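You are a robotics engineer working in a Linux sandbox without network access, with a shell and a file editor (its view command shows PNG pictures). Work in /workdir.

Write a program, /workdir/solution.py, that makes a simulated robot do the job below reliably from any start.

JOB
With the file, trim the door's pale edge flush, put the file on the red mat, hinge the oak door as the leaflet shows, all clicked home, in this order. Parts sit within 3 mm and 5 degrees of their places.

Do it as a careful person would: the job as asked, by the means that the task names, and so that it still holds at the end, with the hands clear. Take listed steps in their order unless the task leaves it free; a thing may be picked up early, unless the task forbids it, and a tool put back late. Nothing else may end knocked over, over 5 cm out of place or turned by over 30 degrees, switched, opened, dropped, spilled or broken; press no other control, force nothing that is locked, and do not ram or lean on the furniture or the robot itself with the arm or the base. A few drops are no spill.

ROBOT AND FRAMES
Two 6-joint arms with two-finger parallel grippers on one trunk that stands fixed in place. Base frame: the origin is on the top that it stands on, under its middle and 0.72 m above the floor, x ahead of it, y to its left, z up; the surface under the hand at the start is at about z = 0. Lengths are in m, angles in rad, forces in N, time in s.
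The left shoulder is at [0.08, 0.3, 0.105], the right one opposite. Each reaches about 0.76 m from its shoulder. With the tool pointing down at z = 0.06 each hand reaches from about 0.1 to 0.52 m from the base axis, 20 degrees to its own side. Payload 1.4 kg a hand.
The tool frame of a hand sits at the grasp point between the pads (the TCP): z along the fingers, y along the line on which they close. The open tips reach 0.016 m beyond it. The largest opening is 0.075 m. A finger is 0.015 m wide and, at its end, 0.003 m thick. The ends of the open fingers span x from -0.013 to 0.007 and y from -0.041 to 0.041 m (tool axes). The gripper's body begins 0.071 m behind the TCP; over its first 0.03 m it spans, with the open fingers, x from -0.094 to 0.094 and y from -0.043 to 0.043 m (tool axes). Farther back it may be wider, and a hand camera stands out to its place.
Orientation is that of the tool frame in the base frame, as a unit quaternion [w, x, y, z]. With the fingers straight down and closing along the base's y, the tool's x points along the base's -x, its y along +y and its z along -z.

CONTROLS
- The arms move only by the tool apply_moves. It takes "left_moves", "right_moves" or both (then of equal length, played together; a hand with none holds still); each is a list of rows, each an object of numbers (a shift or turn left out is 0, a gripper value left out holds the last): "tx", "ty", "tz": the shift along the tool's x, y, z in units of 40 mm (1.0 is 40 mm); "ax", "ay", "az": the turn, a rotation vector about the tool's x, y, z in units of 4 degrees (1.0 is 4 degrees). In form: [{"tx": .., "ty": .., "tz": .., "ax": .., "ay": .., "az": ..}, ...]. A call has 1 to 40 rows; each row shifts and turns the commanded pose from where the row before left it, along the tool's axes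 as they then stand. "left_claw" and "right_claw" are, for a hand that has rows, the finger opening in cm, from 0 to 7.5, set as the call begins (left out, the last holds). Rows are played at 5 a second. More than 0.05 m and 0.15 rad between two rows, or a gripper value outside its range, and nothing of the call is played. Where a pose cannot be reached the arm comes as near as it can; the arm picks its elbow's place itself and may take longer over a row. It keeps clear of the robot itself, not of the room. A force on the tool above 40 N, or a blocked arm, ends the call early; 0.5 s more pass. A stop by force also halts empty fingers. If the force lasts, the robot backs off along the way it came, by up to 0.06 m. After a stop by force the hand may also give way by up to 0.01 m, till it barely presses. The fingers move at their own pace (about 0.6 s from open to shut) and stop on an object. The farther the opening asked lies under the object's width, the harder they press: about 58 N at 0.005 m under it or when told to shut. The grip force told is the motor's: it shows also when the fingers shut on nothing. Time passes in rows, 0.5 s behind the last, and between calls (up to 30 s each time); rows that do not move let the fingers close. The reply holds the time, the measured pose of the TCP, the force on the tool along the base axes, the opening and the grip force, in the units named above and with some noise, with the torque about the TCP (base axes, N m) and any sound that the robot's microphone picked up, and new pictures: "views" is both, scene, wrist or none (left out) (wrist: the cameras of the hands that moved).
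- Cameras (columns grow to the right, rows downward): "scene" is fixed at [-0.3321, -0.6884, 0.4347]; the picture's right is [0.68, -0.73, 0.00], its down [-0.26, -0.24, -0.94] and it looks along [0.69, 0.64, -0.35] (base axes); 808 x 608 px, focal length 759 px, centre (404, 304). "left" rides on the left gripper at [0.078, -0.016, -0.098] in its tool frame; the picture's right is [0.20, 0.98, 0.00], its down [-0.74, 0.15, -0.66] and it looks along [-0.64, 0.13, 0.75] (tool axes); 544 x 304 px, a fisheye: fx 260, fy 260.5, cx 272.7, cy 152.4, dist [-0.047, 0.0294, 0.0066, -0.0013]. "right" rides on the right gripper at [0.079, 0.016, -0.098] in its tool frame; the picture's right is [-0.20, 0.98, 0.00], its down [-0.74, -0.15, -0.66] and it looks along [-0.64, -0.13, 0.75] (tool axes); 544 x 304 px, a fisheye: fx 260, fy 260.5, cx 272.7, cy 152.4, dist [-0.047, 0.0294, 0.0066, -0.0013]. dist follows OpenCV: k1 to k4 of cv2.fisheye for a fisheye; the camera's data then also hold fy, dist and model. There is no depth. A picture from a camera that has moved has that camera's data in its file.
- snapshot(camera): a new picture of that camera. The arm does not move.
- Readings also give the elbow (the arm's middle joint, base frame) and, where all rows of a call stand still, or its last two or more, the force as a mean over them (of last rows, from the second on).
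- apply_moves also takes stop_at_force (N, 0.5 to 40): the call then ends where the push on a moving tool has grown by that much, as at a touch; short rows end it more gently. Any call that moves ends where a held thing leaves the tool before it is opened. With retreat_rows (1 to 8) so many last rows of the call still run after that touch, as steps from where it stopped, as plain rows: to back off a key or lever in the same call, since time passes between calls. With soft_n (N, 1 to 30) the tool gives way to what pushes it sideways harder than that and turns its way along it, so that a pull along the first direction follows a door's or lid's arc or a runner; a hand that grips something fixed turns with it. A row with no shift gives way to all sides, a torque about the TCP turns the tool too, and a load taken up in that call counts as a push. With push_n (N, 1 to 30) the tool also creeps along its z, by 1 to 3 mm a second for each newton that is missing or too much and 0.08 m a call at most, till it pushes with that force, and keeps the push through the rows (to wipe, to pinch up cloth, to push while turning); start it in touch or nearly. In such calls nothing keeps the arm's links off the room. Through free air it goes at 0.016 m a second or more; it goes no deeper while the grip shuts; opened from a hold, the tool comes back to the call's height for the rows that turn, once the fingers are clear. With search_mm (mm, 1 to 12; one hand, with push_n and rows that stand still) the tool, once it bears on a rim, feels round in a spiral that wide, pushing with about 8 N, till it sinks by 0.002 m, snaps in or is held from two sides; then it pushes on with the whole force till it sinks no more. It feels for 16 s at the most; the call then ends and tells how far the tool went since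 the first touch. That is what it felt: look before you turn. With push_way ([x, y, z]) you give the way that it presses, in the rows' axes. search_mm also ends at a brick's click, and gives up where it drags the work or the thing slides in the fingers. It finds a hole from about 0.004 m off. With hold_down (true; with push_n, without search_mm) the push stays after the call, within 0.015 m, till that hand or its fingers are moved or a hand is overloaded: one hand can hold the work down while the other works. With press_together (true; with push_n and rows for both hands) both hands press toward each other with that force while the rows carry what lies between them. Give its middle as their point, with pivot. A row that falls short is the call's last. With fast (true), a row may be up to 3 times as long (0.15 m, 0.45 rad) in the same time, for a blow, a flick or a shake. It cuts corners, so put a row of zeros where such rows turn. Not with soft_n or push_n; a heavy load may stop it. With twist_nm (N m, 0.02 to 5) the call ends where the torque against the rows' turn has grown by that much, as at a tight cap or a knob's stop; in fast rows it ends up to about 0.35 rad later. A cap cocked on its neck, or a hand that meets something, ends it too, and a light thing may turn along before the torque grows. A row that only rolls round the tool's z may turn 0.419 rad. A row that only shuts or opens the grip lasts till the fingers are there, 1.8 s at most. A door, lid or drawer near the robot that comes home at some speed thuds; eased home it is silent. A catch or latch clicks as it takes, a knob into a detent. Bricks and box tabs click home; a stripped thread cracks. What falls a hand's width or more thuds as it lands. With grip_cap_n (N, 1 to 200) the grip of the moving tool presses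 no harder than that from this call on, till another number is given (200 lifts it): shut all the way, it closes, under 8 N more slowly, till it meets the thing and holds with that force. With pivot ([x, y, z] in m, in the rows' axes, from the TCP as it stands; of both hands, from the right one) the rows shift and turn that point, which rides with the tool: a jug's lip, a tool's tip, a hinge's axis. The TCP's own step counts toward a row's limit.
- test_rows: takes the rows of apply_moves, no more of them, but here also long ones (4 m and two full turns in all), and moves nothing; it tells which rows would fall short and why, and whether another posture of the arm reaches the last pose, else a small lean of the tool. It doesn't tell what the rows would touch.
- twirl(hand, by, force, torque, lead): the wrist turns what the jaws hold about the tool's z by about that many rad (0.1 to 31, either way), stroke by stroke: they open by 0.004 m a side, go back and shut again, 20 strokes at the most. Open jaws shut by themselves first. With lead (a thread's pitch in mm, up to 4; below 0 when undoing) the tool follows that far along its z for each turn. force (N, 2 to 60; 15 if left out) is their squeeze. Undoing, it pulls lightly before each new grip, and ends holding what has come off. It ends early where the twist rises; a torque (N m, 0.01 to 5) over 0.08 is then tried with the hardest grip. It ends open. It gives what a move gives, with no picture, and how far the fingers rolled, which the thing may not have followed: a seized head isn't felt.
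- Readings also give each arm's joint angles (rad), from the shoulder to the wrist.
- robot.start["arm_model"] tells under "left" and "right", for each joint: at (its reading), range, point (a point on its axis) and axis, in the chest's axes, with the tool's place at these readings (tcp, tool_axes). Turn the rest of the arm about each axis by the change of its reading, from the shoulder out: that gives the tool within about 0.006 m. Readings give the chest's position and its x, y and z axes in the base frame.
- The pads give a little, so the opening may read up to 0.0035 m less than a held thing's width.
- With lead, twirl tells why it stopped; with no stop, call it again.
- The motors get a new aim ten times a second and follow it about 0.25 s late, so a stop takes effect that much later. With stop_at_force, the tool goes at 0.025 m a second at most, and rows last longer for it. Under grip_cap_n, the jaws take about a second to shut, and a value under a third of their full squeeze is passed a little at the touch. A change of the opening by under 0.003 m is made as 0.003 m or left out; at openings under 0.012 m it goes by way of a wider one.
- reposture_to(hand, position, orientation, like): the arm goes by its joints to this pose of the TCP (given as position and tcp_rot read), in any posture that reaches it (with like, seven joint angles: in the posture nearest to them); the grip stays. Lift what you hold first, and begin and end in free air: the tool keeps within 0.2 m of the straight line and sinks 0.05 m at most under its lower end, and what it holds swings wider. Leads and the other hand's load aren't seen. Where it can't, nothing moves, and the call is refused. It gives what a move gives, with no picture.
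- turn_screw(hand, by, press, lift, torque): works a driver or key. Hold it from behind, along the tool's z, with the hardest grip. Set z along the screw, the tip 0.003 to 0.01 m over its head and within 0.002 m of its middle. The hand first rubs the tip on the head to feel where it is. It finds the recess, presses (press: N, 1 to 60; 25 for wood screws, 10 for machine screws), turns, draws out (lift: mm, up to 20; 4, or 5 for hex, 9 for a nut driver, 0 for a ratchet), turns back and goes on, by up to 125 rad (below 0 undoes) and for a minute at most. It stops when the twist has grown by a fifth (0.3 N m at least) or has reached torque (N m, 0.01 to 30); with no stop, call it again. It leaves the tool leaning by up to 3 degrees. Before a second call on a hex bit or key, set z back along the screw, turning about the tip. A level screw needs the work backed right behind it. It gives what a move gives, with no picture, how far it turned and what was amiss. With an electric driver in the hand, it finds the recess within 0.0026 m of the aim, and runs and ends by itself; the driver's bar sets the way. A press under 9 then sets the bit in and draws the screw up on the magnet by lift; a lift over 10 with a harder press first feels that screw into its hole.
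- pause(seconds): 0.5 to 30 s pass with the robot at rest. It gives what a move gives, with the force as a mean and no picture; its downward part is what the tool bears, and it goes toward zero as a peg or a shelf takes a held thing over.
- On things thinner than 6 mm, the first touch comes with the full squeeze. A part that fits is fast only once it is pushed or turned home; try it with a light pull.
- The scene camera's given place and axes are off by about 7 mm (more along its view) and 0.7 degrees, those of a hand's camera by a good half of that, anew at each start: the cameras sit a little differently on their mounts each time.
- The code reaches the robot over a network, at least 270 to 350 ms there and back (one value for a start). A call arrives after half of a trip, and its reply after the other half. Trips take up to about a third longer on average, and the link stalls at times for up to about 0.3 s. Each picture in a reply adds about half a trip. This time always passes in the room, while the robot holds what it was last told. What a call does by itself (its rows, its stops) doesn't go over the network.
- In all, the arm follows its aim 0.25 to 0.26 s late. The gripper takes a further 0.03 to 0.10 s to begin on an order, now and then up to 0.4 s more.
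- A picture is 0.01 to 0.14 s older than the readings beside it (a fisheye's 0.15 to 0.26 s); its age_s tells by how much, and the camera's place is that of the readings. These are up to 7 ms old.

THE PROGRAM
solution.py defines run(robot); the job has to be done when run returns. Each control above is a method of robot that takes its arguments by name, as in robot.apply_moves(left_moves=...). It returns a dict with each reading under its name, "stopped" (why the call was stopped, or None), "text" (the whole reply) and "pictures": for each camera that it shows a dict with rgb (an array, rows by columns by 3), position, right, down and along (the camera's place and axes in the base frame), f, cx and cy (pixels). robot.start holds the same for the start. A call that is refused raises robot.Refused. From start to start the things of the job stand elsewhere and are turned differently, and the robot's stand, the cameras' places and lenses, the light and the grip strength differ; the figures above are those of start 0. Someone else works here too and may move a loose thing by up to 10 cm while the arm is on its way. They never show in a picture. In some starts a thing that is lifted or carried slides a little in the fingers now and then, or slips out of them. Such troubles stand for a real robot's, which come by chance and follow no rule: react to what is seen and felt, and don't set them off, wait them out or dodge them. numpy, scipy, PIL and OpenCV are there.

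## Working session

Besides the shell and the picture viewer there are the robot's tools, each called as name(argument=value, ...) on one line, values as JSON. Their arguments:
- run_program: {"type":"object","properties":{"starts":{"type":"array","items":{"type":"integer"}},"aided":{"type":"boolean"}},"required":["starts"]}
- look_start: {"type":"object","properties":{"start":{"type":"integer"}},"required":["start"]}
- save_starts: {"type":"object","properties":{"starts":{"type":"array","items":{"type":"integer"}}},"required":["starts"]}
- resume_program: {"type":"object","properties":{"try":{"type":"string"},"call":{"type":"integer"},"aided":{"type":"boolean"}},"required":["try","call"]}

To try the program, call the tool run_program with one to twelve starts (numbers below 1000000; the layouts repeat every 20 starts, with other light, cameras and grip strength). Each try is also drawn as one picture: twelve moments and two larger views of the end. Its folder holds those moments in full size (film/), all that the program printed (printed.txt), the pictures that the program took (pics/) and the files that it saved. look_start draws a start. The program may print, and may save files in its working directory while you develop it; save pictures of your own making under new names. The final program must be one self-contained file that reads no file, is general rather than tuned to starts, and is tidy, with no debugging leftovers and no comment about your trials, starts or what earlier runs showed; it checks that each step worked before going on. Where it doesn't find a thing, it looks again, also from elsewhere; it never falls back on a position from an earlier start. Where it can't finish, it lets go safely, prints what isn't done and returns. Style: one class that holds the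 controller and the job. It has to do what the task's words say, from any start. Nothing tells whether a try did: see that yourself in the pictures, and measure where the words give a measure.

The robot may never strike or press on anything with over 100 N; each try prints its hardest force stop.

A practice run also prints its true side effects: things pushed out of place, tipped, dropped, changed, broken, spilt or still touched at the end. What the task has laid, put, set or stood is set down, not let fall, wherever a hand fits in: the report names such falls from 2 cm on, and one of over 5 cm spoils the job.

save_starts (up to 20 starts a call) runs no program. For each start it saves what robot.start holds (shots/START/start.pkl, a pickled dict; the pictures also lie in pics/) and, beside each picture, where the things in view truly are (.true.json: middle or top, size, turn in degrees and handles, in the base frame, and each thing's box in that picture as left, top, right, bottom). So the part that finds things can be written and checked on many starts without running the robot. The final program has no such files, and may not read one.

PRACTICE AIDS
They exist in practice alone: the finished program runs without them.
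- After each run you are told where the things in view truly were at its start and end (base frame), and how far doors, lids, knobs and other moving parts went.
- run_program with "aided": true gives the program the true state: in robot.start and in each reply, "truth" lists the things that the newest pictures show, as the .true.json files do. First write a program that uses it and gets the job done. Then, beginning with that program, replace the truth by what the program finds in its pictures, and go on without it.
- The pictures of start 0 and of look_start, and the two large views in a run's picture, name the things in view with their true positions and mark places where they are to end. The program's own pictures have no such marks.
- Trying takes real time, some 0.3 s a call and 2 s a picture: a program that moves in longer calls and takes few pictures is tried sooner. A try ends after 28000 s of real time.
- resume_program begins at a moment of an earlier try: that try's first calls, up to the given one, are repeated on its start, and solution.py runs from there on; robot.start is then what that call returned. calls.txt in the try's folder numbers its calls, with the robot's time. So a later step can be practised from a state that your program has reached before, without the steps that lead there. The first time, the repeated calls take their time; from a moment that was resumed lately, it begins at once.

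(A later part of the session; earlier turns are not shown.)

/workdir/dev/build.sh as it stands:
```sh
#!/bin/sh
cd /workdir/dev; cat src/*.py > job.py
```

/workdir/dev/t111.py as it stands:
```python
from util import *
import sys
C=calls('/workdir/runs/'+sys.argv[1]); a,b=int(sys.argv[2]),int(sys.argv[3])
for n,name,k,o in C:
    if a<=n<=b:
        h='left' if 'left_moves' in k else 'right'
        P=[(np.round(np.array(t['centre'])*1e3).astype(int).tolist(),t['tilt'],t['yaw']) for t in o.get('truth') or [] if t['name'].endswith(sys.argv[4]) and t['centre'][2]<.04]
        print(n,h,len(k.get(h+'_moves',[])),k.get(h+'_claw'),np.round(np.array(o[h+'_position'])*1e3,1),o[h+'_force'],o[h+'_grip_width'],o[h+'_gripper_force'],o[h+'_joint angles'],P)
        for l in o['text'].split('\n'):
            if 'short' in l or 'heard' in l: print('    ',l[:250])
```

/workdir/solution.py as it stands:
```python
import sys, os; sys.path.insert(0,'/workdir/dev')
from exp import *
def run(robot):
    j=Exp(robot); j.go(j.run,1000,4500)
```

```bash
cd /workdir; python dev/t103.py 048 2>&1 | cut -c1-200 | head -12; python dev/t108.py 048 2>&1 | cut -c1-200 | tail -20; grep -v "stroked\|  rub\|stretch\|creep\|share -0\|share 0.0\|look v" runs/048_start390/trace.txt | cut -c1-190 | awk '$1>240' | head -50
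```

```text
380 hl24:grbse hr20:grbs hl-4:grbs pl20:gTr5bs!p pl16:gTrrbs!p pl4:ge pl46:ge pr44:gTrbse pl8:gsp!p pl-2:ge pl44:gTr4bse pl8:gs!p cl36:grbs! cl8:grbsp!pe
381 hl24:grbs hl-4:grbs pl20:gTr5bs!p pl16:gTrrbsp!p pl4:gTr4bsp!p pl2:gee pl-40:gTrrbse pl8:gspppspppt!p cl32:grbs! cl8:grbs!pe
384 hl20:grbs hl8:grrrbs pl20:gTrbs!p pl12:gTrrbspppsppp!t pl2:ge pr44:gTrrrbse pl8:gsp!p pl-6:ge pl44:gTrrbse pl8:e pl8:gsp!p cl28:grbsp!p cl12:grbs!pe
385 hl16:grbs hl8:grbs pl12:gTrrrTr5bsp!p pl12:gTrrbsp!p pl4:gTrbs!p pl7:ge pl44:gTrbse pl8:e pl8:gsp!p cl20:grbsp!p cl12:gr6bspp!pe
389 hl24:grbse hr20:grrbs hl-4:grbs pl20:gTrbs!p pl12:gTrbs!p pl8:gTrrbsp!p pl0:gTrrrbsp!p cl40:grbse cr12:gsp!p cl8:gXe cl8:grbsp!pe
390 hl12:grbs hl-28:ge hl4:grbs pl8:gTr4bspppsppptte pr46:ee pl12:gTr6bsp!p pl16:gTrbsp!p pl-0:e16 pr-48:ge pl8:gTrrbs!pe18
391 hr28:grbs hl16:grbs pr32:gTr4bse pr8:gs!p pl28:gTr5Trbs!p pl12:gTr5bs!p pl-26:ge pl44:gTrrbse pl12:gsp!p cl8:ge cr12:grbs!p cl16:grbsp!pe
394 hr24:grbs hl12:grrbs pr20:gTrrbsp!p pl24:gTrbspppspppt!p pl-2:ge pl44:gTrrrbse pr12:gs!p pl4:ee pr-46:e pr4:ge pr46:ge pl44:gXe pr14:ge pl44:gTrrbse pl12:gsp!p cl8:ge cr8:grbsp!p cl-48:ge cl16:grr
395 hl20:grbs hl8:grbs pl20:gTrrrbs!p pl16:gTrrbs!p pl6:ge pr44:gTr4bse pl8:gsp!p pl-2:ge pl44:gTrrbse pl8:e pl8:gs!p cl28:grbsp!p cl12:grbsp!pe
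396 hl20:grbs hl8:grbs pl20:gTrrbs!p pl12:gTrrbs!p pl4:ee pl0:gTrrbs!p pl-2:ge pl44:gTrrbse pl8:e pl8:gsp!p cl64:ge cr16:grrrbs!p cl-30:ge cl44:ge cl12:grbsp!pe
397 hr24:grbs hl12:grbs pr28:gTrrbsp!p pl24:gTrbs!p pl12:gTrbsp!p pr6:ge pl44:gTrbse pl12:gsp!p cl24:ge cr8:grbsp!p cl52:ge cr20:grbspp!pe
399 hr28:grbs hl12:grbs pr24:gTrrbs!p pl28:gTrrbspppsppp!t pl-20:gTrrrbs!p pl-2:ge pl44:gTr5bse pl12:gs!p cl8:ge cr16:grbspppsppptppptp!p cl-24:ge cl20:grbsp!pe
037_start170 383 t1404 cover base [173 451   6] t 41 from [([180, 380], 72)]
037_start170 396 t1478 cover base [169 472   6] t 41 from [([180, 380], 93), ([178, 441], 33)]
037_start170 397 t1480 cover base [167 486   6] t 41 from [([180, 380], 107), ([178, 441], 47)]
037_start170 409 t1551 cover base [163 521   6] t 41 from [([178, 441], 82)]
037_start170 423 t1606 cover base [163 528  30] t 41 from [([178, 441], 90)]
037_start170 424 t1610 cover base [321 515  40] t 0 from []
037_start170 425 t1612 cover base [322 515  27] t 0 from []
037_start215 1 t4 g pin base [125 395   6] t 91 from []
037_start237 282 t1131 cover base [184 237  28] t 41 from [([183, 238], 22)]
037_start241 209 t853 g pin base [115 246   6] t 81 from [([133, 229], 25)]
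037_start241 211 t856 g pin base [ 89 291   7] t 91 from [([133, 229], 76)]
037_start244 1 t4 g pin base [136 253   6] t 91 from []
037_start248 261 t1042 g pin base [146  86  30] t 91 from [([143, 86], 24)]
037_start248 262 t1047 g pin base [324 314  38] t 91 from [([303, 370], 66), ([369, 275], 63)]
037_start248 264 t1050 g pin base [323 315  25] t 91 from [([303, 370], 60), ([369, 275], 61)]
037_start248 320 t1201 cover base [446 215  39] t 0 from [([444, 215], 20)]
037_start253 42 t258 g pin base [180 204  12] t 64 from []
037_start253 43 t259 g pin base [157 204  11] t 180 from [([191, 204], 35)]
/037_start74 177 t809 hinge base [307 245  30] t 19 from [([275, 165], 86), ([275, 265], 38)]
39_start1004 1 t3 g pin base [136 253   6] t 91 from []
checkpoint trim call 37 real 488 wait 250 cpu 71
checkpoint hinge call 142 real 1152 wait 897 cpu 86
244  shut miss [0.5, 0.1, -0.3, 0.1, -0.1, 0.2] w 0.0113
246    yaw -0.085 -0.5 0.099
248 v86   touch [1.0, -1.7, -0.8] agree 0.93 err [-1.7, 1.1, -1.2] t0 y-163.0
255    back [-1.12 -0.86 -0.24]
256 v87   shake drift [-0.0, 0.2, -0.0] seen [-0.5, -0.6, -0.1, 0.3, 0.4, 0.1] agree 0.87 err [-0.5, -1.6, -0.2] t0 y-163.0
257    push 18 [0.4, -0.0, -3.9] F [1.4, -0.7, 16.5]
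258 !!  heard: snap
258    push 22 [0.3, 0.2, -7.6] F [-0.4, -1.2, 17.9]
262 PLAN pin [-184, -64, 11] t0 h1 c 0.9 left g13/0.0 y1 p16 s-0 -> [18, -61, 53] t0 h-45 y-45 p16 s0 final
263 v88 hover pin [-185, -64, 11] t0 h1 share 0.35 err [0.4, -0.3, -1.2] t0 y33.0 moved [-0.4, -0.3, 0.0, 0.0, 0.0, 0.0]
269  shut miss [1.4, -0.1, 4.3, -0.1, -0.5, -0.1] w 0.0111
273 v90   touch [0.1, 1.7, -1.0] agree 0.92 err [-0.4, -1.0, -1.4] t1 y-13.0
275    back [-0.57 -0.52 -0.59]
276 v91   shake drift [0.0, 0.0, -1.8] seen [-0.4, -0.3, -1.7, 0.4, 0.1, -0.0] agree 0.92 err [-0.4, -1.3, 0.2] t0 y-13.0
277    push 18 [0.3, -0.1, -2.2] F [1.4, -0.5, 15.6]
278 !!  heard: snap
278    push 22 [-0.3, 0.6, -6.1] F [0.2, -0.8, 18.1]
282 PLAN pin [-192, 218, 6] t90 h175 c 12.4 left g15/4.8 y-37 p0 s0 -> [-90, 0, 57] t90 h-15 y-2 p-0 s0 stage
322 v124 examine pin [176, -390, 24] t90 h89 share 0.10 err [158.0, -251.0, -32.9] t92 y-10.0
364 PLAN pin [18, -142, 58] t90 h-98 c 5.2 right g13/0.0 y82 p42 s0 -> [-90, -90, 62] t0 h165 y165 p-48 s0 stage
366 v162 hover pin [17, -143, 58] t90 h-98 share 0.44 err [-0.6, -2.1, 0.7] t92 y-10.0 moved [-0.2, -1.3, 0.0, 0.0, 0.0, 0.0]
369  shut miss [0.7, 0.5, 0.0, 0.4, 0.6, -0.2] w 0.0113
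378 v165 examine pin [-90, -91, 62] t0 h-135 share 0.41 err [-0.7, -0.4, -0.1] t0 y103.0
378 PLAN pin [-90, -91, 62] t0 h-45 c 0.5 left g13/0.0 y-45 p8 s-0 -> [18, 61, 53] t0 h-60 y-60 p8 s0 final
380 v166 hover pin [-90, -91, 62] t0 h-45 share 0.33 err [-0.7, 0.0, -0.1] t0 y103.0 moved [0.0, 0.5, 0.0, 0.0, 0.0, 0.0]
385  shut miss [0.9, -2.5, 2.2, -0.4, -0.1, 0.0] w 0.0113
387    yaw 0.085 0.5 0.295
389 v168   touch [-0.7, -0.4, -1.1] agree 0.88 err [-1.0, 0.3, -1.5] t0 y88.0
392    back [-0.62 -0.55 -0.89]
393 v169   shake drift [-0.1, -0.5, -1.5] seen [0.1, 0.1, -1.6, -0.1, 0.1, -0.1] agree 0.88 err [0.1, 0.1, 0.0] t0 y88.0
394 !!  heard: snap
394    push 18 [0.0, 0.1, -6.2] F [-0.3, 0.1, 14.7]
RESULT None
end call 485 real 2958 wait 2362 cpu 392
```

```bash
cd /workdir; grep -v "stroked\|  rub\|stretch\|creep" runs/048_start390/trace.txt | cut -c1-190 | awk '$1>=168 && $1<243' | head -50; python dev/t111.py 048_start390 281 290 pin 2>&1 | cut -c1-240; cat dev/t108.py | head -30
```

```text
170 v62 examine hinge [-60, 453, 11] t0 h-73 share 0.31 err [0.5, -1.0, 0.3] t1 y-163.0
170 PLAN hinge [-60, 453, 11] t0 h-73 c 1.4 left g15/0.0 y-73 p4 s0 -> [28, 85, 50] t0 h0 y-0 p4 s0 final
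172 v63 hover hinge [-60, 454, 11] t0 h-73 share 0.33 err [0.6, -0.2, 0.3] t1 y-163.0 moved [0.1, 0.8, 0.0, 0.0, -0.0, -0.1]
177  shut miss [0.0, -0.5, -0.9, -0.2, 0.1, -0.1] w 0.0154
179 v64  in hand [0.7, 2.9, -1.9] share 0.31 agree 0.86 [26, 88, 67] t2 h-0 err [-1.7, -0.1, 1.2] t3 y-90.0
182    back [-2.02  0.03 -0.52]
183 v65  in hand [0.5, 0.5, 0.0] share 0.28 agree 0.89 [27, 84, 51] t1 h-0 err [-0.5, -0.7, 0.1] t1 y-90.0
183 v65   shake drift [-0.1, 0.1, 2.1] seen [-0.2, -0.6, 1.4, 0.1, -0.5, -0.2] agree 0.89 err [-0.5, -0.7, 0.1] t1 y-90.0
186 PLAN pin [-112, 346, 17] t0 h41 c 0.8 left g13/0.0 y41 p8 s-0 -> [18, -109, 53] t0 h-60 y-60 p8 s0 final
187 v66 hover pin [-111, 346, 17] t0 h41 share 0.47 err [0.7, 0.1, -0.9] t0 y138.0 moved [0.2, 0.4, 0.0, 0.0, 0.0, 0.0]
192  shut miss [1.0, 2.0, 0.1, 0.2, -0.3, 0.2] w 0.0113
195    yaw -0.085 0.0 0.287
197 v69   touch [-0.3, 3.2, -0.1] agree 0.96 err [-2.8, 6.9, -0.5] t1 y37.0
202    back [-2.47 -2.04 -0.24]
203 v70   shake drift [-0.5, -0.4, 0.2] seen [-0.7, -3.5, 0.3, 0.2, 0.1, 0.1] agree 0.92 err [-2.7, 5.5, -0.1] t1 y37.0
204    push 18 [-0.1, 0.4, -0.0] F [-0.8, 1.5, 16.7]
205    push 22 [-0.2, 0.6, 0.2] F [-1.3, 1.2, 21.8]
206    push 26 [-0.2, 0.7, -0.3] F [-0.4, 0.4, 24.6]
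208 v71   shake drift [-2.5, -3.7, 0.1] seen [-2.0, -3.2, 0.2, -0.3, 0.6, -0.1] agree 0.89 err [-3.0, 5.8, -0.1] t1 y37.0
209    push 18 [0.1, 0.4, 0.1] F [-0.3, 0.4, 16.9]
210    push 22 [0.2, 0.6, 0.2] F [-0.4, 1.7, 20.1]
211    push 26 [-0.3, 1.4, -0.7] F [0.1, 1.0, 25.8]
221    tap [-2.73 -3.58 -7.54]
226    tap [-7.48 -4.05 -7.39]
229 v75 examine pin [12, -109, 61] t154 h-44 share 0.13 err [-6.2, 32.8, 5.2] t92 y-10.0
229 PLAN pin [12, -109, 61] t154 h120 c 7.9 right g13/0.4 y-57 p-19 s6 -> [-90, 90, 57] t90 h45 y90 p46 s-0 stage
230 v76 hover pin [12, -109, 61] t154 h120 share -0.00 err [-5.9, 32.8, 5.2] t92 y-10.0 moved [0.3, 0.0, 0.0, -0.0, 0.0, 0.0]
232 v78 examine pin [12, -109, 62] t158 h-34 share 0.13 err [-6.8, 32.4, 5.6] t92 y-10.0
237 v83 examine pin [18, -142, 58] t90 h-98 share 0.45 err [-0.3, 0.2, 0.7] t92 y-10.0
237 PLAN pin [0, 255, 17] t0 h13 c 0.9 left g13/0.4 y13 p12 s-0 -> [18, -109, 53] t0 h-60 y-60 p12 s0 final
239 v84 hover pin [0, 254, 17] t0 h13 share 0.38 err [0.0, -0.6, -0.8] t0 y-90.0 moved [-0.3, -0.2, 0.0, 0.0, 0.0, 0.0]
281 left 5 2.1999999999999997 [385.4  76.   70.1] [0.0, 0.2, -0.4] 0.0221 0.0 [0.583, 0.442, 0.0, 1.487, 0.986, 1.484, -0.145] [([83, 337, 7], 91, -78.0)]
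282 left 6 None [386.3  76.1  99.8] [-0.2, -0.2, -0.5] 0.0221 0.1 [0.581, 0.44, 0.0, 1.372, 1.105, 1.484, -0.147] [([83, 337, 7], 91, -78.0)]
283 left 20 2.4 [173.5 342.1  47.8] [0.9, -0.8, 0.3] 0.0251 0.0 [-0.155, -0.393, 0.0, 2.452, 1.134, 1.536, -0.747] [([83, 337, 7], 91, -78.0)]
284 left 11 7.5 [181.8 335.6  65.9] [0.1, -0.5, 0.4] 0.0748 0.1 [-0.031, -0.035, 0.0, 2.229, 1.304, 1.67, -0.353] [([83, 337, 7], 91, -78.0)]
285 left 34 7.5 [187.3 334.4  68.3] [0.6, -0.6, -0.8] 0.0748 0.0 [-0.56, -0.325, 0.0, 2.347, 1.211, 1.504, 0.67] [([83, 337, 7], 91, -78.0)]
286 left 36 7.5 [199.2 327.9  76.5] [0.0, -0.2, 1.4] 0.0748 0.0 [-0.028, -0.188, 0.0, 2.229, 1.258, 1.599, -0.45] [([83, 337, 7], 91, -78.0)]
287 left 12 7.5 [208.6 345.6  75. ] [-0.9, -0.9, 0.8] 0.0748 0.0 [-0.363, -0.091, 0.0, 2.159, 1.248, 1.532, 0.084] [([83, 337, 7], 91, -78.0)]
288 left 15 7.5 [191.8 350.   78.6] [0.2, 0.4, 0.0] 0.0748 0.0 [-0.499, -0.454, 0.0, 2.344, 1.194, 1.646, 0.812] [([83, 337, 7], 91, -78.0)]
289 left 27 7.5 [131.1 141.5 123.1] [0.9, 1.3, -0.1] 0.0748 0.0 [1.096, -0.241, 0.0, 2.039, 1.311, 1.545, 0.105] [([83, 337, 7], 91, -78.0)]
290 left 18 7.5 [194.1 271.5  77.9] [0.4, -1.2, 0.7] 0.0748 0.1 [0.141, -0.161, 0.0, 2.208, 1.274, 1.534, 0.075] [([83, 337, 7], 91, -78.0)]
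from util import *
import glob,sys,json
for d in sorted(glob.glob('/workdir/runs/03[1-9]_*')):
    if '035_' in d: continue
    try: C=calls(d)
    except Exception: continue
    s=int(d.split('start')[1]); o0=true_board(s)
    ok=lambda t:any(t['name'].endswith(w) for w in('pin','cover','hinge','file')) and 'goal' not in t['name']
    seen=[]; first=[]
    for f in glob.glob(f'/workdir/shots/{s%20}/pics/*.true.json'):
        first+=[(t['name'],np.array(t['centre'])) for t in json.load(open(f))['things'] if ok(t)]
    seen=list(first); held={}
    for n,name,k,o in C:
        for t in filter(ok,o.get('truth') or []):
            c=np.array(t['centre'])
            if any(a==t['name'] and length(c-p)<.012 for a,p in seen): continue
            seen.append((t['name'],c))
            tip=min(length(c-o[h+'_position']) for h in HANDS)
            if tip<(.12 if 'file' in t['name'] else .06) and min(o[h+'_grip_width'] for h in HANDS)<.03 and min(o[h+'_grip_width'] for h in HANDS)>.005 and max(o[h+'_gripper_force'] for h in HANDS)>5: continue
            b=c-o0
            if c[2]>.045 and not 'file' in t['name']: continue
            gone=[p for a,p in first if a==t['name'] and .02<length(c-p)<.12 and not any(u['name']==a and length(p-u['centre'])<.01 for u in o['truth'])]
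            print(d[-12:],n,'t%.0f'%o['time'],t['name'][-5:],'base',np.round(c*1e3).astype(int),'t',t['tilt'],'from',[(np.round(p[:2]*1e3).astype(int).tolist(),round(length(c-p)*1e3)) for p in {tuple(p):p for p in gone}.values()][:2])
```

```bash
cd /workdir; sh dev/build.sh; python dev/tidy.py; cp dev/final.py solution.py; wc solution.py; awk 'length>120' solution.py | wc -l; grep -n -i -E "start [0-9]|trial|run 0|debug|layout" solution.py | head
```

```text
unused function run
unused method __init__
2096 lines; longest 135 ; over 120: 55
  2095  15137 123484 solution.py
55
```

```bash
cd /workdir; python -W ignore dev/mock.py 036_start234 hinge 1 2>&1 | tail -5; python -c "
import ast;ast.parse(open('solution.py').read());print('ok')"; head -40 solution.py
```

```text
CAPPED
 end call 251 real 38 wait 0 cpu 45

ok
"""Files the oak door's edge band flush, puts the file back and fits hinges, pins and covers.

All places are in the board's frame: its origin lies on the table under the board's middle,
x points away from the robot and y to its left. Lengths are in m.
"""
import re
from types import SimpleNamespace as Record

import cv2
import numpy as np
from scipy.spatial.transform import Rotation

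HANDS = ("left", "right")
EX, EY, EZ = np.eye(3)
ROW_UNITS = np.repeat([0.04, np.radians(4)], 3)

# The job board, what is fixed on it, and the wall at the table's left end.
BOARD_HALF, BOARD_TOP = (0.175, 0.43), 0.018
MAT_Y, MAT_HALF, MAT_TOP = -0.305, (0.17, 0.118), 0.0205
DOOR_X, DOOR_HALF, DOOR_TOP = -0.05, (0.1, 0.15), 0.05
CUP_X, CUP_Y, CUP_RADIUS = 0.0275, 0.085, 0.0176
HOLE_X, HOLE_Y, HOLE_RADIUS = 0.018, 0.024, 0.00255
HOLDERS = {"hinge": ((-0.12, 0.235), (-0.12, 0.335)),
           "pin": ((0, 0.21), (0, 0.255), (0, 0.3), (0, 0.345)),
           "cover": ((0.075, 0.235), (0.075, 0.285))}
BOARD_BOX = ((-0.175, -0.43, 0), (0.175, 0.43, BOARD_TOP))
DOOR_BOX = ((-0.15, -0.15, 0.032), (0.05, 0.15, DOOR_TOP))
EDGE_X, WALL_Y = DOOR_X - DOOR_HALF[0], 0.67

# Poses (x, y, z, yaw, pitch) from which the left hand first looks at the board; the right one mirrors them.
FIRST_LOOKS = ((-0.05, 0.13, 0.2, -15, 15), (-0.1, 0.13, 0.13, -70, 10), (-0.03, 0.12, 0.12, 20, 20),
               (-0.08, 0.25, 0.13, 0, 0), (-0.05, 0.05, 0.17, -30, 10), (-0.02, 0.2, 0.17, -45, 10))

# Where the hands look for loose things: first, and then if something is still missing.
NEAR_SPOTS = ((-0.2, -0.04), (-0.2, 0.15), (-0.2, 0.33), (-0.12, 0.46), (0.04, 0.46), (-0.04, 0.28))
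FAR_SPOTS = ((0.08, 0.3), (0.06, 0.58), (-0.12, 0.58), (-0.07, 0.08), (0.075, 0.12), (0.075, -0.06), (-0.07, -0.12),
             (-0.22, -0.2), (-0.05, -0.32), (-0.2, -0.45))

# More such places, from the left arm's foot.
FOOT_SPOTS = ((0.03, -0.16), (0.07, 0), (0.03, 0.17))
```

run_program(starts=[2000,2001,2002,2003,2004,2005,2006,2007,2008,2009,2010,2011], aided=false)

```text
start 2000: the program ran to its end; ended at 1324 s after 353 calls; force stops 0; side effects: none; picture: runs/049_start2000/film.png
truly, at the start (base frame, m): file middle [0.319, -0.325, 0.028], turned 30.0 degrees; small oak door middle [0.269, -0.02, 0.041], turned -90.0 degrees; red mat top [0.319, -0.325, 0.021], turned -90.0 degrees; cup hinge middle [0.225, 0.215, 0.023], turned -90.0 degrees; cup hinge middle [0.225, 0.315, 0.023], turned -90.0 degrees; expanding pin middle [0.319, 0.19, 0.017], turned -90.0 degrees; expanding pin middle [0.319, 0.235, 0.017], turned -90.0 degrees; arm cover middle [0.394, 0.215, 0.019], turned -90.0 degrees; expanding pin middle [0.293, 0.443, 0.011], turned -4.0 degrees; expanding pin middle [0.233, 0.477, 0.006], turned 176.0 degrees; arm cover middle [0.394, 0.265, 0.019], turned -90.0 degrees; hinge leaflet middle [0.594, -0.245, 0.133], turned -90.0 degrees; press leaflet middle [0.594, 0.205, 0.133], turned -90.0 degrees; door job board middle [0.319, -0.02, 0.021], turned -90.0 degrees; rough pine batten middle [0.81, -0.382, 0.014], turned 90.0 degrees; white spirit bottle middle [0.76, -0.04, 0.122], turned 70.0 degrees
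truly, at the end (base frame, m): file middle [0.32, -0.323, 0.028], turned 30.0 degrees; small oak door middle [0.268, -0.02, 0.041], turned -90.0 degrees; red mat top [0.319, -0.325, 0.021], turned -90.0 degrees; cup hinge middle [0.371, -0.105, 0.055], turned -90.0 degrees; cup hinge middle [0.371, 0.065, 0.055], turned -90.0 degrees; expanding pin middle [0.336, -0.129, 0.052], turned -128.0 degrees; expanding pin middle [0.336, -0.081, 0.052], turned -143.0 degrees; arm cover middle [0.386, 0.065, 0.073], turned -90.0 degrees; expanding pin middle [0.337, 0.089, 0.052], turned 93.0 degrees; expanding pin middle [0.337, 0.041, 0.052], turned 16.0 degrees; arm cover middle [0.386, -0.105, 0.073], turned -90.0 degrees; hinge leaflet middle [0.594, -0.245, 0.133], turned -90.0 degrees; press leaflet middle [0.594, 0.205, 0.133], turned -90.0 degrees; door job board middle [0.319, -0.02, 0.021], turned -90.0 degrees
The edge is flush, the file is on the mat and the door is hinged.

start 2001: the program ran to its end; ended at 1197 s after 323 calls; force stops 0; side effects: none; picture: runs/049_start2001/film.png
truly, at the start (base frame, m): file middle [0.319, -0.325, 0.028], turned 30.0 degrees; small oak door middle [0.269, -0.02, 0.041], turned -90.0 degrees; red mat top [0.319, -0.325, 0.021], turned -90.0 degrees; cup hinge middle [0.225, 0.215, 0.023], turned -90.0 degrees; cup hinge middle [0.225, 0.315, 0.023], turned -90.0 degrees; expanding pin middle [0.133, 0.229, 0.011], turned -127.0 degrees; expanding pin middle [0.319, 0.235, 0.017], turned -90.0 degrees; arm cover middle [0.394, 0.215, 0.019], turned -90.0 degrees; expanding pin middle [0.319, 0.28, 0.017], turned -90.0 degrees; expanding pin middle [0.319, 0.325, 0.017], turned -90.0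 degrees; arm cover middle [0.394, 0.265, 0.019], turned -90.0 degrees; hinge leaflet middle [0.594, -0.245, 0.133], turned -90.0 degrees; press leaflet middle [0.594, 0.205, 0.133], turned -90.0 degrees; door job board middle [0.319, -0.02, 0.021], turned -90.0 degrees; rough pine batten middle [0.81, -0.382, 0.014], turned 90.0 degrees; white spirit bottle middle [0.76, -0.04, 0.122], turned 70.0 degrees
truly, at the end (base frame, m): file middle [0.317, -0.323, 0.028], turned 30.0 degrees; small oak door middle [0.27, -0.019, 0.041], turned -90.0 degrees; red mat top [0.319, -0.325, 0.021], turned -90.0 degrees; cup hinge middle [0.373, -0.104, 0.055], turned -90.0 degrees; cup hinge middle [0.373, 0.066, 0.055], turned -90.0 degrees; expanding pin middle [0.337, 0.09, 0.053], turned 93.0 degrees; expanding pin middle [0.338, -0.128, 0.052], turned -137.0 degrees; arm cover middle [0.387, 0.066, 0.072], turned -90.0 degrees; expanding pin middle [0.338, 0.042, 0.052], turned -139.0 degrees; expanding pin middle [0.338, -0.08, 0.052], turned -157.0 degrees; arm cover middle [0.387, -0.104, 0.073], turned -90.0 degrees; hinge leaflet middle [0.594, -0.245, 0.133], turned -90.0 degrees; press leaflet middle [0.594, 0.205, 0.133], turned -90.0 degrees; door job board middle [0.319, -0.02, 0.021], turned -90.0 degrees
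The edge is flush, the file is on the mat and the door is hinged.

start 2002: the program ran to its end; ended at 1140 s after 318 calls; force stops 0; side effects: none; picture: runs/049_start2002/film.png
truly, at the start (base frame, m): file middle [0.369, -0.225, 0.028], turned 30.0 degrees; small oak door middle [0.319, 0.08, 0.041], turned -90.0 degrees; red mat top [0.369, -0.225, 0.021], turned -90.0 degrees; cup hinge middle [0.275, 0.315, 0.023], turned -90.0 degrees; cup hinge middle [0.275, 0.415, 0.023], turned -90.0 degrees; expanding pin middle [0.369, 0.523, 0.011], turned -108.0 degrees; expanding pin middle [0.369, 0.335, 0.017], turned -90.0 degrees; arm cover middle [0.444, 0.315, 0.019], turned -90.0 degrees; expanding pin middle [0.183, 0.47, 0.011], turned 4.0 degrees; expanding pin middle [0.369, 0.425, 0.017], turned -90.0 degrees; arm cover middle [0.444, 0.365, 0.019], turned -90.0 degrees; press leaflet middle [0.644, 0.305, 0.133], turned -90.0 degrees; door job board middle [0.369, 0.08, 0.021], turned -90.0 degrees; hinge leaflet middle [0.644, -0.145, 0.133], turned -90.0 degrees
truly, at the end (base frame, m): file middle [0.371, -0.224, 0.028], turned 31.0 degrees; small oak door middle [0.319, 0.081, 0.041], turned -90.0 degrees; red mat top [0.369, -0.225, 0.021], turned -90.0 degrees; cup hinge middle [0.422, 0.166, 0.055], turned -90.0 degrees; cup hinge middle [0.422, -0.004, 0.055], turned -90.0 degrees; expanding pin middle [0.387, 0.02, 0.052], turned 113.0 degrees; expanding pin middle [0.387, 0.142, 0.052], turned -112.0 degrees; arm cover middle [0.437, 0.166, 0.073], turned -90.0 degrees; expanding pin middle [0.387, -0.028, 0.053], turned -60.0 degrees; expanding pin middle [0.387, 0.19, 0.052], turned -138.0 degrees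; arm cover middle [0.437, -0.004, 0.073], turned -90.0 degrees; press leaflet middle [0.644, 0.305, 0.133], turned -90.0 degrees; door job board middle [0.369, 0.08, 0.021], turned -90.0 degrees
The edge is flush, the file is on the mat and the door is hinged.

start 2003: the program ran to its end; ended at 1258 s after 350 calls; force stops 0; side effects: none; picture: runs/049_start2003/film.png
truly, at the start (base frame, m): file middle [0.319, -0.325, 0.028], turned 30.0 degrees; small oak door middle [0.269, -0.02, 0.041], turned -90.0 degrees; red mat top [0.319, -0.325, 0.021], turned -90.0 degrees; cup hinge middle [0.225, 0.215, 0.023], turned -90.0 degrees; cup hinge middle [0.225, 0.315, 0.023], turned -90.0 degrees; expanding pin middle [0.319, 0.19, 0.017], turned -90.0 degrees; expanding pin middle [0.319, 0.235, 0.017], turned -90.0 degrees; arm cover middle [0.394, 0.215, 0.019], turned -90.0 degrees; expanding pin middle [0.319, 0.28, 0.017], turned -90.0 degrees; expanding pin middle [0.353, 0.465, 0.006], turned 162.0 degrees; arm cover middle [0.394, 0.265, 0.019], turned -90.0 degrees; hinge leaflet middle [0.594, -0.245, 0.133], turned -90.0 degrees; press leaflet middle [0.594, 0.205, 0.133], turned -90.0 degrees; door job board middle [0.319, -0.02, 0.021], turned -90.0 degrees; rough pine batten middle [0.81, -0.382, 0.014], turned 90.0 degrees
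truly, at the end (base frame, m): file middle [0.325, -0.325, 0.028], turned 30.0 degrees; small oak door middle [0.269, -0.02, 0.041], turned -90.0 degrees; red mat top [0.319, -0.325, 0.021], turned -90.0 degrees; cup hinge middle [0.372, -0.105, 0.056], turned -90.0 degrees; cup hinge middle [0.372, 0.065, 0.055], turned -90.0 degrees; expanding pin middle [0.337, 0.041, 0.052], turned -124.0 degrees; expanding pin middle [0.337, -0.081, 0.052], turned -125.0 degrees; arm cover middle [0.386, 0.065, 0.073], turned -91.0 degrees; expanding pin middle [0.337, -0.129, 0.052], turned -156.0 degrees; expanding pin middle [0.336, 0.089, 0.052], turned -59.0 degrees; arm cover middle [0.387, -0.105, 0.073], turned -90.0 degrees; hinge leaflet middle [0.594, -0.245, 0.133], turned -90.0 degrees; press leaflet middle [0.594, 0.205, 0.133], turned -90.0 degrees; door job board middle [0.319, -0.02, 0.021], turned -90.0 degrees
The edge is flush, the file is on the mat and the door is hinged.

start 2004: the program ran to its end; ended at 1354 s after 368 calls; force stops 0; side effects: none; picture: runs/049_start2004/film.png
truly, at the start (base frame, m): file middle [0.369, -0.275, 0.028], turned 30.0 degrees; small oak door middle [0.319, 0.03, 0.041], turned -90.0 degrees; red mat top [0.369, -0.275, 0.021], turned -90.0 degrees; cup hinge middle [0.275, 0.265, 0.023], turned -90.0 degrees; cup hinge middle [0.275, 0.365, 0.023], turned -90.0 degrees; expanding pin middle [0.369, 0.24, 0.017], turned -90.0 degrees; expanding pin middle [0.259, 0.508, 0.006], turned 177.0 degrees; arm cover middle [0.444, 0.265, 0.019], turned -90.0 degrees; expanding pin middle [0.136, 0.253, 0.006], turned 108.0 degrees; arm cover middle [0.444, 0.315, 0.019], turned -90.0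 degrees; press leaflet middle [0.644, 0.255, 0.133], turned -90.0 degrees; hinge leaflet middle [0.644, -0.195, 0.133], turned -90.0 degrees; door job board middle [0.369, 0.03, 0.021], turned -90.0 degrees
truly, at the end (base frame, m): file middle [0.365, -0.275, 0.028], turned 30.0 degrees; small oak door middle [0.318, 0.03, 0.041], turned -90.0 degrees; red mat top [0.369, -0.275, 0.021], turned -90.0 degrees; cup hinge middle [0.422, -0.055, 0.055], turned -90.0 degrees; cup hinge middle [0.421, 0.115, 0.056], turned -89.0 degrees; expanding pin middle [0.387, -0.079, 0.052], turned -138.0 degrees; expanding pin middle [0.386, 0.091, 0.052], turned -90.0 degrees; arm cover middle [0.436, 0.115, 0.073], turned -90.0 degrees; expanding pin middle [0.386, -0.031, 0.053], turned 128.0 degrees; expanding pin middle [0.386, 0.139, 0.052], turned 33.0 degrees; arm cover middle [0.436, -0.055, 0.072], turned -90.0 degrees; press leaflet middle [0.644, 0.255, 0.133], turned -90.0 degrees; hinge leaflet middle [0.644, -0.195, 0.133], turned -90.0 degrees; door job board middle [0.369, 0.03, 0.021], turned -90.0 degrees
The edge is flush, the file is on the mat and the door is hinged.

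start 2005: the program ran to its end; ended at 2752 s after 568 calls; force stops 0; side effects: none; picture: runs/049_start2005/film.png
truly, at the start (base frame, m): file middle [0.369, -0.225, 0.028], turned 30.0 degrees; small oak door middle [0.319, 0.08, 0.041], turned -90.0 degrees; red mat top [0.369, -0.225, 0.021], turned -90.0 degrees; cup hinge middle [0.275, 0.315, 0.023], turned -90.0 degrees; cup hinge middle [0.192, 0.442, 0.02], turned -135.0 degrees; expanding pin middle [0.369, 0.29, 0.017], turned -90.0 degrees; expanding pin middle [0.145, 0.236, 0.006], turned -98.0 degrees; arm cover middle [0.444, 0.315, 0.019], turned -90.0 degrees; expanding pin middle [0.369, 0.38, 0.017], turned -90.0 degrees; expanding pin middle [0.29, 0.523, 0.011], turned 70.0 degrees; arm cover middle [0.444, 0.365, 0.019], turned -90.0 degrees; press leaflet middle [0.644, 0.305, 0.133], turned -90.0 degrees; door job board middle [0.369, 0.08, 0.021], turned -90.0 degrees; hinge leaflet middle [0.644, -0.145, 0.133], turned -90.0 degrees
truly, at the end (base frame, m): file middle [0.373, -0.224, 0.028], turned 30.0 degrees; small oak door middle [0.319, 0.081, 0.041], turned -90.0 degrees; red mat top [0.369, -0.225, 0.021], turned -90.0 degrees; cup hinge middle [0.422, -0.004, 0.056], turned -89.0 degrees; cup hinge middle [0.422, 0.166, 0.056], turned -90.0 degrees; expanding pin middle [0.387, -0.028, 0.052], turned -149.0 degrees; expanding pin middle [0.387, 0.02, 0.053], turned 142.0 degrees; arm cover middle [0.444, 0.315, 0.019], turned -90.0 degrees; expanding pin middle [0.387, 0.142, 0.052], turned -127.0 degrees; expanding pin middle [0.428, 0.028, 0.025], turned -16.0 degrees; arm cover middle [0.444, 0.365, 0.019], turned -90.0 degrees;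 press leaflet middle [0.644, 0.305, 0.133], turned -90.0 degrees; door job board middle [0.369, 0.08, 0.021], turned -90.0 degrees
Not done: not every pin is fitted, and the steps after that are left.

start 2006: the program ran to its end; ended at 983 s after 264 calls; force stops 0; side effects: none; picture: runs/049_start2006/film.png
truly, at the start (base frame, m): file middle [0.369, -0.275, 0.028], turned 30.0 degrees; small oak door middle [0.319, 0.03, 0.041], turned -90.0 degrees; red mat top [0.369, -0.275, 0.021], turned -90.0 degrees; cup hinge middle [0.275, 0.265, 0.023], turned -90.0 degrees; cup hinge middle [0.275, 0.365, 0.023], turned -90.0 degrees; expanding pin middle [0.369, 0.24, 0.017], turned -90.0 degrees; expanding pin middle [0.369, 0.285, 0.017], turned -90.0 degrees; arm cover middle [0.444, 0.265, 0.019], turned -90.0 degrees; expanding pin middle [0.369, 0.33, 0.017], turned -90.0 degrees; expanding pin middle [0.369, 0.375, 0.017], turned -90.0 degrees; arm cover middle [0.444, 0.315, 0.019], turned -90.0 degrees; press leaflet middle [0.644, 0.255, 0.133], turned -90.0 degrees; hinge leaflet middle [0.644, -0.195, 0.133], turned -90.0 degrees; door job board middle [0.369, 0.03, 0.021], turned -90.0 degrees
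truly, at the end (base frame, m): file middle [0.366, -0.269, 0.028], turned 31.0 degrees; small oak door middle [0.319, 0.03, 0.041], turned -90.0 degrees; red mat top [0.369, -0.275, 0.021], turned -90.0 degrees; cup hinge middle [0.422, -0.056, 0.055], turned -90.0 degrees; cup hinge middle [0.422, 0.115, 0.056], turned -90.0 degrees; expanding pin middle [0.387, 0.139, 0.052], turned -103.0 degrees; expanding pin middle [0.387, -0.079, 0.052], turned -143.0 degrees; arm cover middle [0.437, 0.115, 0.073], turned -91.0 degrees; expanding pin middle [0.387, -0.031, 0.052], turned -136.0 degrees; expanding pin middle [0.387, 0.091, 0.052], turned -170.0 degrees; arm cover middle [0.436, -0.056, 0.073], turned -90.0 degrees; press leaflet middle [0.644, 0.255, 0.133], turned -90.0 degrees; hinge leaflet middle [0.644, -0.195, 0.133], turned -90.0 degrees; door job board middle [0.369, 0.03, 0.021], turned -90.0 degrees
The edge is flush, the file is on the mat and the door is hinged.

start 2007: the program ran to its end; ended at 1043 s after 268 calls; force stops 0; side effects: none; picture: runs/049_start2007/film.png
truly, at the start (base frame, m): file middle [0.319, -0.225, 0.028], turned 30.0 degrees; small oak door middle [0.269, 0.08, 0.041], turned -90.0 degrees; red mat top [0.319, -0.225, 0.021], turned -90.0 degrees; cup hinge middle [0.225, 0.315, 0.023], turned -90.0 degrees; cup hinge middle [0.144, 0.437, 0.016], turned -76.0 degrees; expanding pin middle [0.319, 0.29, 0.017], turned -90.0 degrees; expanding pin middle [0.319, 0.335, 0.017], turned -90.0 degrees; arm cover middle [0.394, 0.315, 0.019], turned -90.0 degrees; expanding pin middle [0.319, 0.38, 0.017], turned -90.0 degrees; expanding pin middle [0.319, 0.425, 0.017], turned -90.0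 degrees; arm cover middle [0.394, 0.365, 0.019], turned -90.0 degrees; press leaflet middle [0.594, 0.305, 0.133], turned -90.0 degrees; hinge leaflet middle [0.594, -0.145, 0.133], turned -90.0 degrees; door job board middle [0.319, 0.08, 0.021], turned -90.0 degrees; rough pine batten middle [0.81, -0.282, 0.014], turned 90.0 degrees; white spirit bottle middle [0.76, 0.06, 0.122], turned 70.0 degrees
truly, at the end (base frame, m): file middle [0.323, -0.222, 0.028], turned 30.0 degrees; small oak door middle [0.27, 0.08, 0.041], turned -90.0 degrees; red mat top [0.319, -0.225, 0.021], turned -90.0 degrees; cup hinge middle [0.373, 0.165, 0.055], turned -90.0 degrees; cup hinge middle [0.373, -0.004, 0.055], turned -90.0 degrees; expanding pin middle [0.338, 0.189, 0.052], turned -120.0 degrees; expanding pin middle [0.338, 0.141, 0.052], turned -160.0 degrees; arm cover middle [0.387, 0.165, 0.073], turned -90.0 degrees; expanding pin middle [0.338, -0.029, 0.052], turned -175.0 degrees; expanding pin middle [0.338, 0.019, 0.052], turned -166.0 degrees; arm cover middle [0.388, -0.004, 0.073], turned -90.0 degrees; press leaflet middle [0.594, 0.305, 0.133], turned -90.0 degrees; door job board middle [0.319, 0.08, 0.021], turned -90.0 degrees; hinge leaflet middle [0.594, -0.145, 0.133], turned -90.0 degrees
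The edge is flush, the file is on the mat and the door is hinged.

start 2008: the program ran to its end; ended at 1279 s after 357 calls; force stops 0; side effects: none; picture: runs/049_start2008/film.png
truly, at the start (base frame, m): file middle [0.369, -0.375, 0.028], turned 30.0 degrees; small oak door middle [0.319, -0.07, 0.041], turned -90.0 degrees; red mat top [0.369, -0.375, 0.021], turned -90.0 degrees; cup hinge middle [0.275, 0.165, 0.023], turned -90.0 degrees; cup hinge middle [0.275, 0.265, 0.023], turned -90.0 degrees; expanding pin middle [0.369, 0.14, 0.017], turned -90.0 degrees; expanding pin middle [0.143, 0.086, 0.006], turned -105.0 degrees; arm cover middle [0.444, 0.165, 0.019], turned -90.0 degrees; expanding pin middle [0.303, 0.37, 0.011], turned 162.0 degrees; expanding pin middle [0.369, 0.275, 0.017], turned -90.0 degrees; arm cover middle [0.444, 0.215, 0.019], turned -90.0 degrees; hinge leaflet middle [0.644, -0.295, 0.133], turned -90.0 degrees; door job board middle [0.369, -0.07, 0.021], turned -90.0 degrees; press leaflet middle [0.644, 0.155, 0.133], turned -90.0 degrees
truly, at the end (base frame, m): file middle [0.372, -0.368, 0.028], turned 30.0 degrees; small oak door middle [0.319, -0.069, 0.041], turned -90.0 degrees; red mat top [0.369, -0.375, 0.021], turned -90.0 degrees; cup hinge middle [0.422, -0.155, 0.055], turned -90.0 degrees; cup hinge middle [0.422, 0.017, 0.056], turned -89.0 degrees; expanding pin middle [0.387, -0.178, 0.052], turned -138.0 degrees; expanding pin middle [0.387, 0.04, 0.052], turned -129.0 degrees; arm cover middle [0.436, -0.155, 0.073], turned 90.0 degrees; expanding pin middle [0.387, -0.008, 0.052], turned -172.0 degrees; expanding pin middle [0.387, -0.13, 0.052], turned -128.0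 degrees; arm cover middle [0.436, 0.017, 0.073], turned -90.0 degrees; door job board middle [0.369, -0.07, 0.021], turned -90.0 degrees; hinge leaflet middle [0.644, -0.295, 0.133], turned -90.0 degrees
The edge is flush, the file is on the mat and the door is hinged.

start 2009: the program ran to its end; ended at 1010 s after 274 calls; force stops 0; side effects: none; picture: runs/049_start2009/film.png
truly, at the start (base frame, m): file middle [0.319, -0.325, 0.028], turned 30.0 degrees; small oak door middle [0.269, -0.02, 0.041], turned -90.0 degrees; red mat top [0.319, -0.325, 0.021], turned -90.0 degrees; cup hinge middle [0.225, 0.215, 0.023], turned -90.0 degrees; cup hinge middle [0.225, 0.315, 0.023], turned -90.0 degrees; expanding pin middle [0.319, 0.19, 0.017], turned -90.0 degrees; expanding pin middle [0.132, 0.203, 0.011], turned -113.0 degrees; arm cover middle [0.394, 0.215, 0.019], turned -90.0 degrees; expanding pin middle [0.319, 0.28, 0.017], turned -90.0 degrees; expanding pin middle [0.347, 0.42, 0.011], turned -37.0 degrees; arm cover middle [0.394, 0.265, 0.019], turned -90.0 degrees; hinge leaflet middle [0.594, -0.245, 0.133], turned -90.0 degrees; press leaflet middle [0.594, 0.205, 0.133], turned -90.0 degrees; door job board middle [0.319, -0.02, 0.021], turned -90.0 degrees; rough pine batten middle [0.81, -0.382, 0.014], turned 90.0 degrees
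truly, at the end (base frame, m): file middle [0.321, -0.323, 0.028], turned 30.0 degrees; small oak door middle [0.269, -0.02, 0.041], turned -90.0 degrees; red mat top [0.319, -0.325, 0.021], turned -90.0 degrees; cup hinge middle [0.373, -0.104, 0.056], turned -90.0 degrees; cup hinge middle [0.372, 0.066, 0.055], turned -90.0 degrees; expanding pin middle [0.338, -0.08, 0.052], turned -120.0 degrees; expanding pin middle [0.337, 0.042, 0.052], turned 125.0 degrees; arm cover middle [0.387, 0.066, 0.073], turned -90.0 degrees; expanding pin middle [0.338, -0.128, 0.052], turned -147.0 degrees; expanding pin middle [0.337, 0.09, 0.052], turned 10.0 degrees; arm cover middle [0.387, -0.104, 0.074], turned -90.0 degrees; hinge leaflet middle [0.594, -0.245, 0.133], turned -90.0 degrees; press leaflet middle [0.594, 0.205, 0.133], turned -90.0 degrees; door job board middle [0.319, -0.02, 0.021], turned -90.0 degrees
The edge is flush, the file is on the mat and the door is hinged.

start 2010: the program ran to its end; ended at 1754 s after 469 calls; force stops 0; side effects: none; picture: runs/049_start2010/film.png
truly, at the start (base frame, m): file middle [0.369, -0.175, 0.028], turned 30.0 degrees; small oak door middle [0.319, 0.13, 0.041], turned -90.0 degrees; red mat top [0.369, -0.175, 0.021], turned -90.0 degrees; cup hinge middle [0.275, 0.365, 0.023], turned -90.0 degrees; cup hinge middle [0.325, 0.555, 0.02], turned -159.0 degrees; expanding pin middle [0.184, 0.066, 0.011], turned 33.0 degrees; expanding pin middle [0.369, 0.385, 0.017], turned -90.0 degrees; arm cover middle [0.18, 0.38, 0.011], turned -89.0 degrees; expanding pin middle [0.178, 0.348, 0.006], turned 83.0 degrees; expanding pin middle [0.257, 0.476, 0.017], turned 138.0 degrees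; arm cover middle [0.178, 0.441, 0.011], turned 84.0 degrees; hinge leaflet middle [0.644, -0.095, 0.133], turned -90.0 degrees; door job board middle [0.369, 0.13, 0.021], turned -90.0 degrees
truly, at the end (base frame, m): file middle [0.372, -0.173, 0.028], turned 30.0 degrees; small oak door middle [0.318, 0.13, 0.041], turned -90.0 degrees; red mat top [0.369, -0.175, 0.021], turned -90.0 degrees; cup hinge middle [0.422, 0.046, 0.055], turned -90.0 degrees; cup hinge middle [0.421, 0.215, 0.055], turned -90.0 degrees; expanding pin middle [0.386, 0.239, 0.053], turned 150.0 degrees; expanding pin middle [0.386, 0.069, 0.052], turned -132.0 degrees; arm cover middle [0.436, 0.215, 0.072], turned 90.0 degrees; expanding pin middle [0.387, 0.191, 0.053], turned -11.0 degrees; expanding pin middle [0.386, 0.021, 0.053], turned 34.0 degrees; arm cover middle [0.436, 0.046, 0.073], turned -90.0 degrees; door job board middle [0.369, 0.13, 0.021], turned -90.0 degrees; press leaflet middle [0.644, 0.355, 0.133], turned -90.0 degrees
The edge is flush, the file is on the mat and the door is hinged.

start 2011: the program ran to its end; ended at 1679 s after 468 calls; force stops 0; side effects: none; picture: runs/049_start2011/film.png
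truly, at the start (base frame, m): file middle [0.369, -0.375, 0.028], turned 30.0 degrees; small oak door middle [0.319, -0.07, 0.041], turned -90.0 degrees; red mat top [0.369, -0.375, 0.021], turned -90.0 degrees; cup hinge middle [0.275, 0.165, 0.023], turned -90.0 degrees; cup hinge middle [0.275, 0.265, 0.023], turned -90.0 degrees; expanding pin middle [0.139, 0.227, 0.006], turned -86.0 degrees; expanding pin middle [0.369, 0.185, 0.017], turned -90.0 degrees; arm cover middle [0.444, 0.165, 0.019], turned -90.0 degrees; expanding pin middle [0.369, 0.23, 0.017], turned -90.0 degrees; expanding pin middle [0.369, 0.275, 0.017], turned -90.0 degrees; arm cover middle [0.444, 0.215, 0.019], turned -90.0 degrees; hinge leaflet middle [0.644, -0.295, 0.133], turned -90.0 degrees; door job board middle [0.369, -0.07, 0.021], turned -90.0 degrees; press leaflet middle [0.644, 0.155, 0.133], turned -90.0 degrees
truly, at the end (base frame, m): file middle [0.368, -0.372, 0.028], turned 30.0 degrees; small oak door middle [0.318, -0.07, 0.041], turned -90.0 degrees; red mat top [0.369, -0.375, 0.021], turned -90.0 degrees; cup hinge middle [0.421, -0.155, 0.055], turned -90.0 degrees; cup hinge middle [0.421, 0.015, 0.055], turned -90.0 degrees; expanding pin middle [0.386, 0.039, 0.053], turned 177.0 degrees; expanding pin middle [0.386, -0.009, 0.052], turned 141.0 degrees; arm cover middle [0.436, -0.155, 0.073], turned 90.0 degrees; expanding pin middle [0.386, -0.131, 0.052], turned -137.0 degrees; expanding pin middle [0.386, -0.179, 0.053], turned -141.0 degrees; arm cover middle [0.436, 0.015, 0.073], turned -90.0 degrees; door job board middle [0.369, -0.07, 0.021], turned -90.0 degrees; hinge leaflet middle [0.644, -0.295, 0.133], turned -90.0 degrees
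The edge is flush, the file is on the mat and the door is hinged.
```

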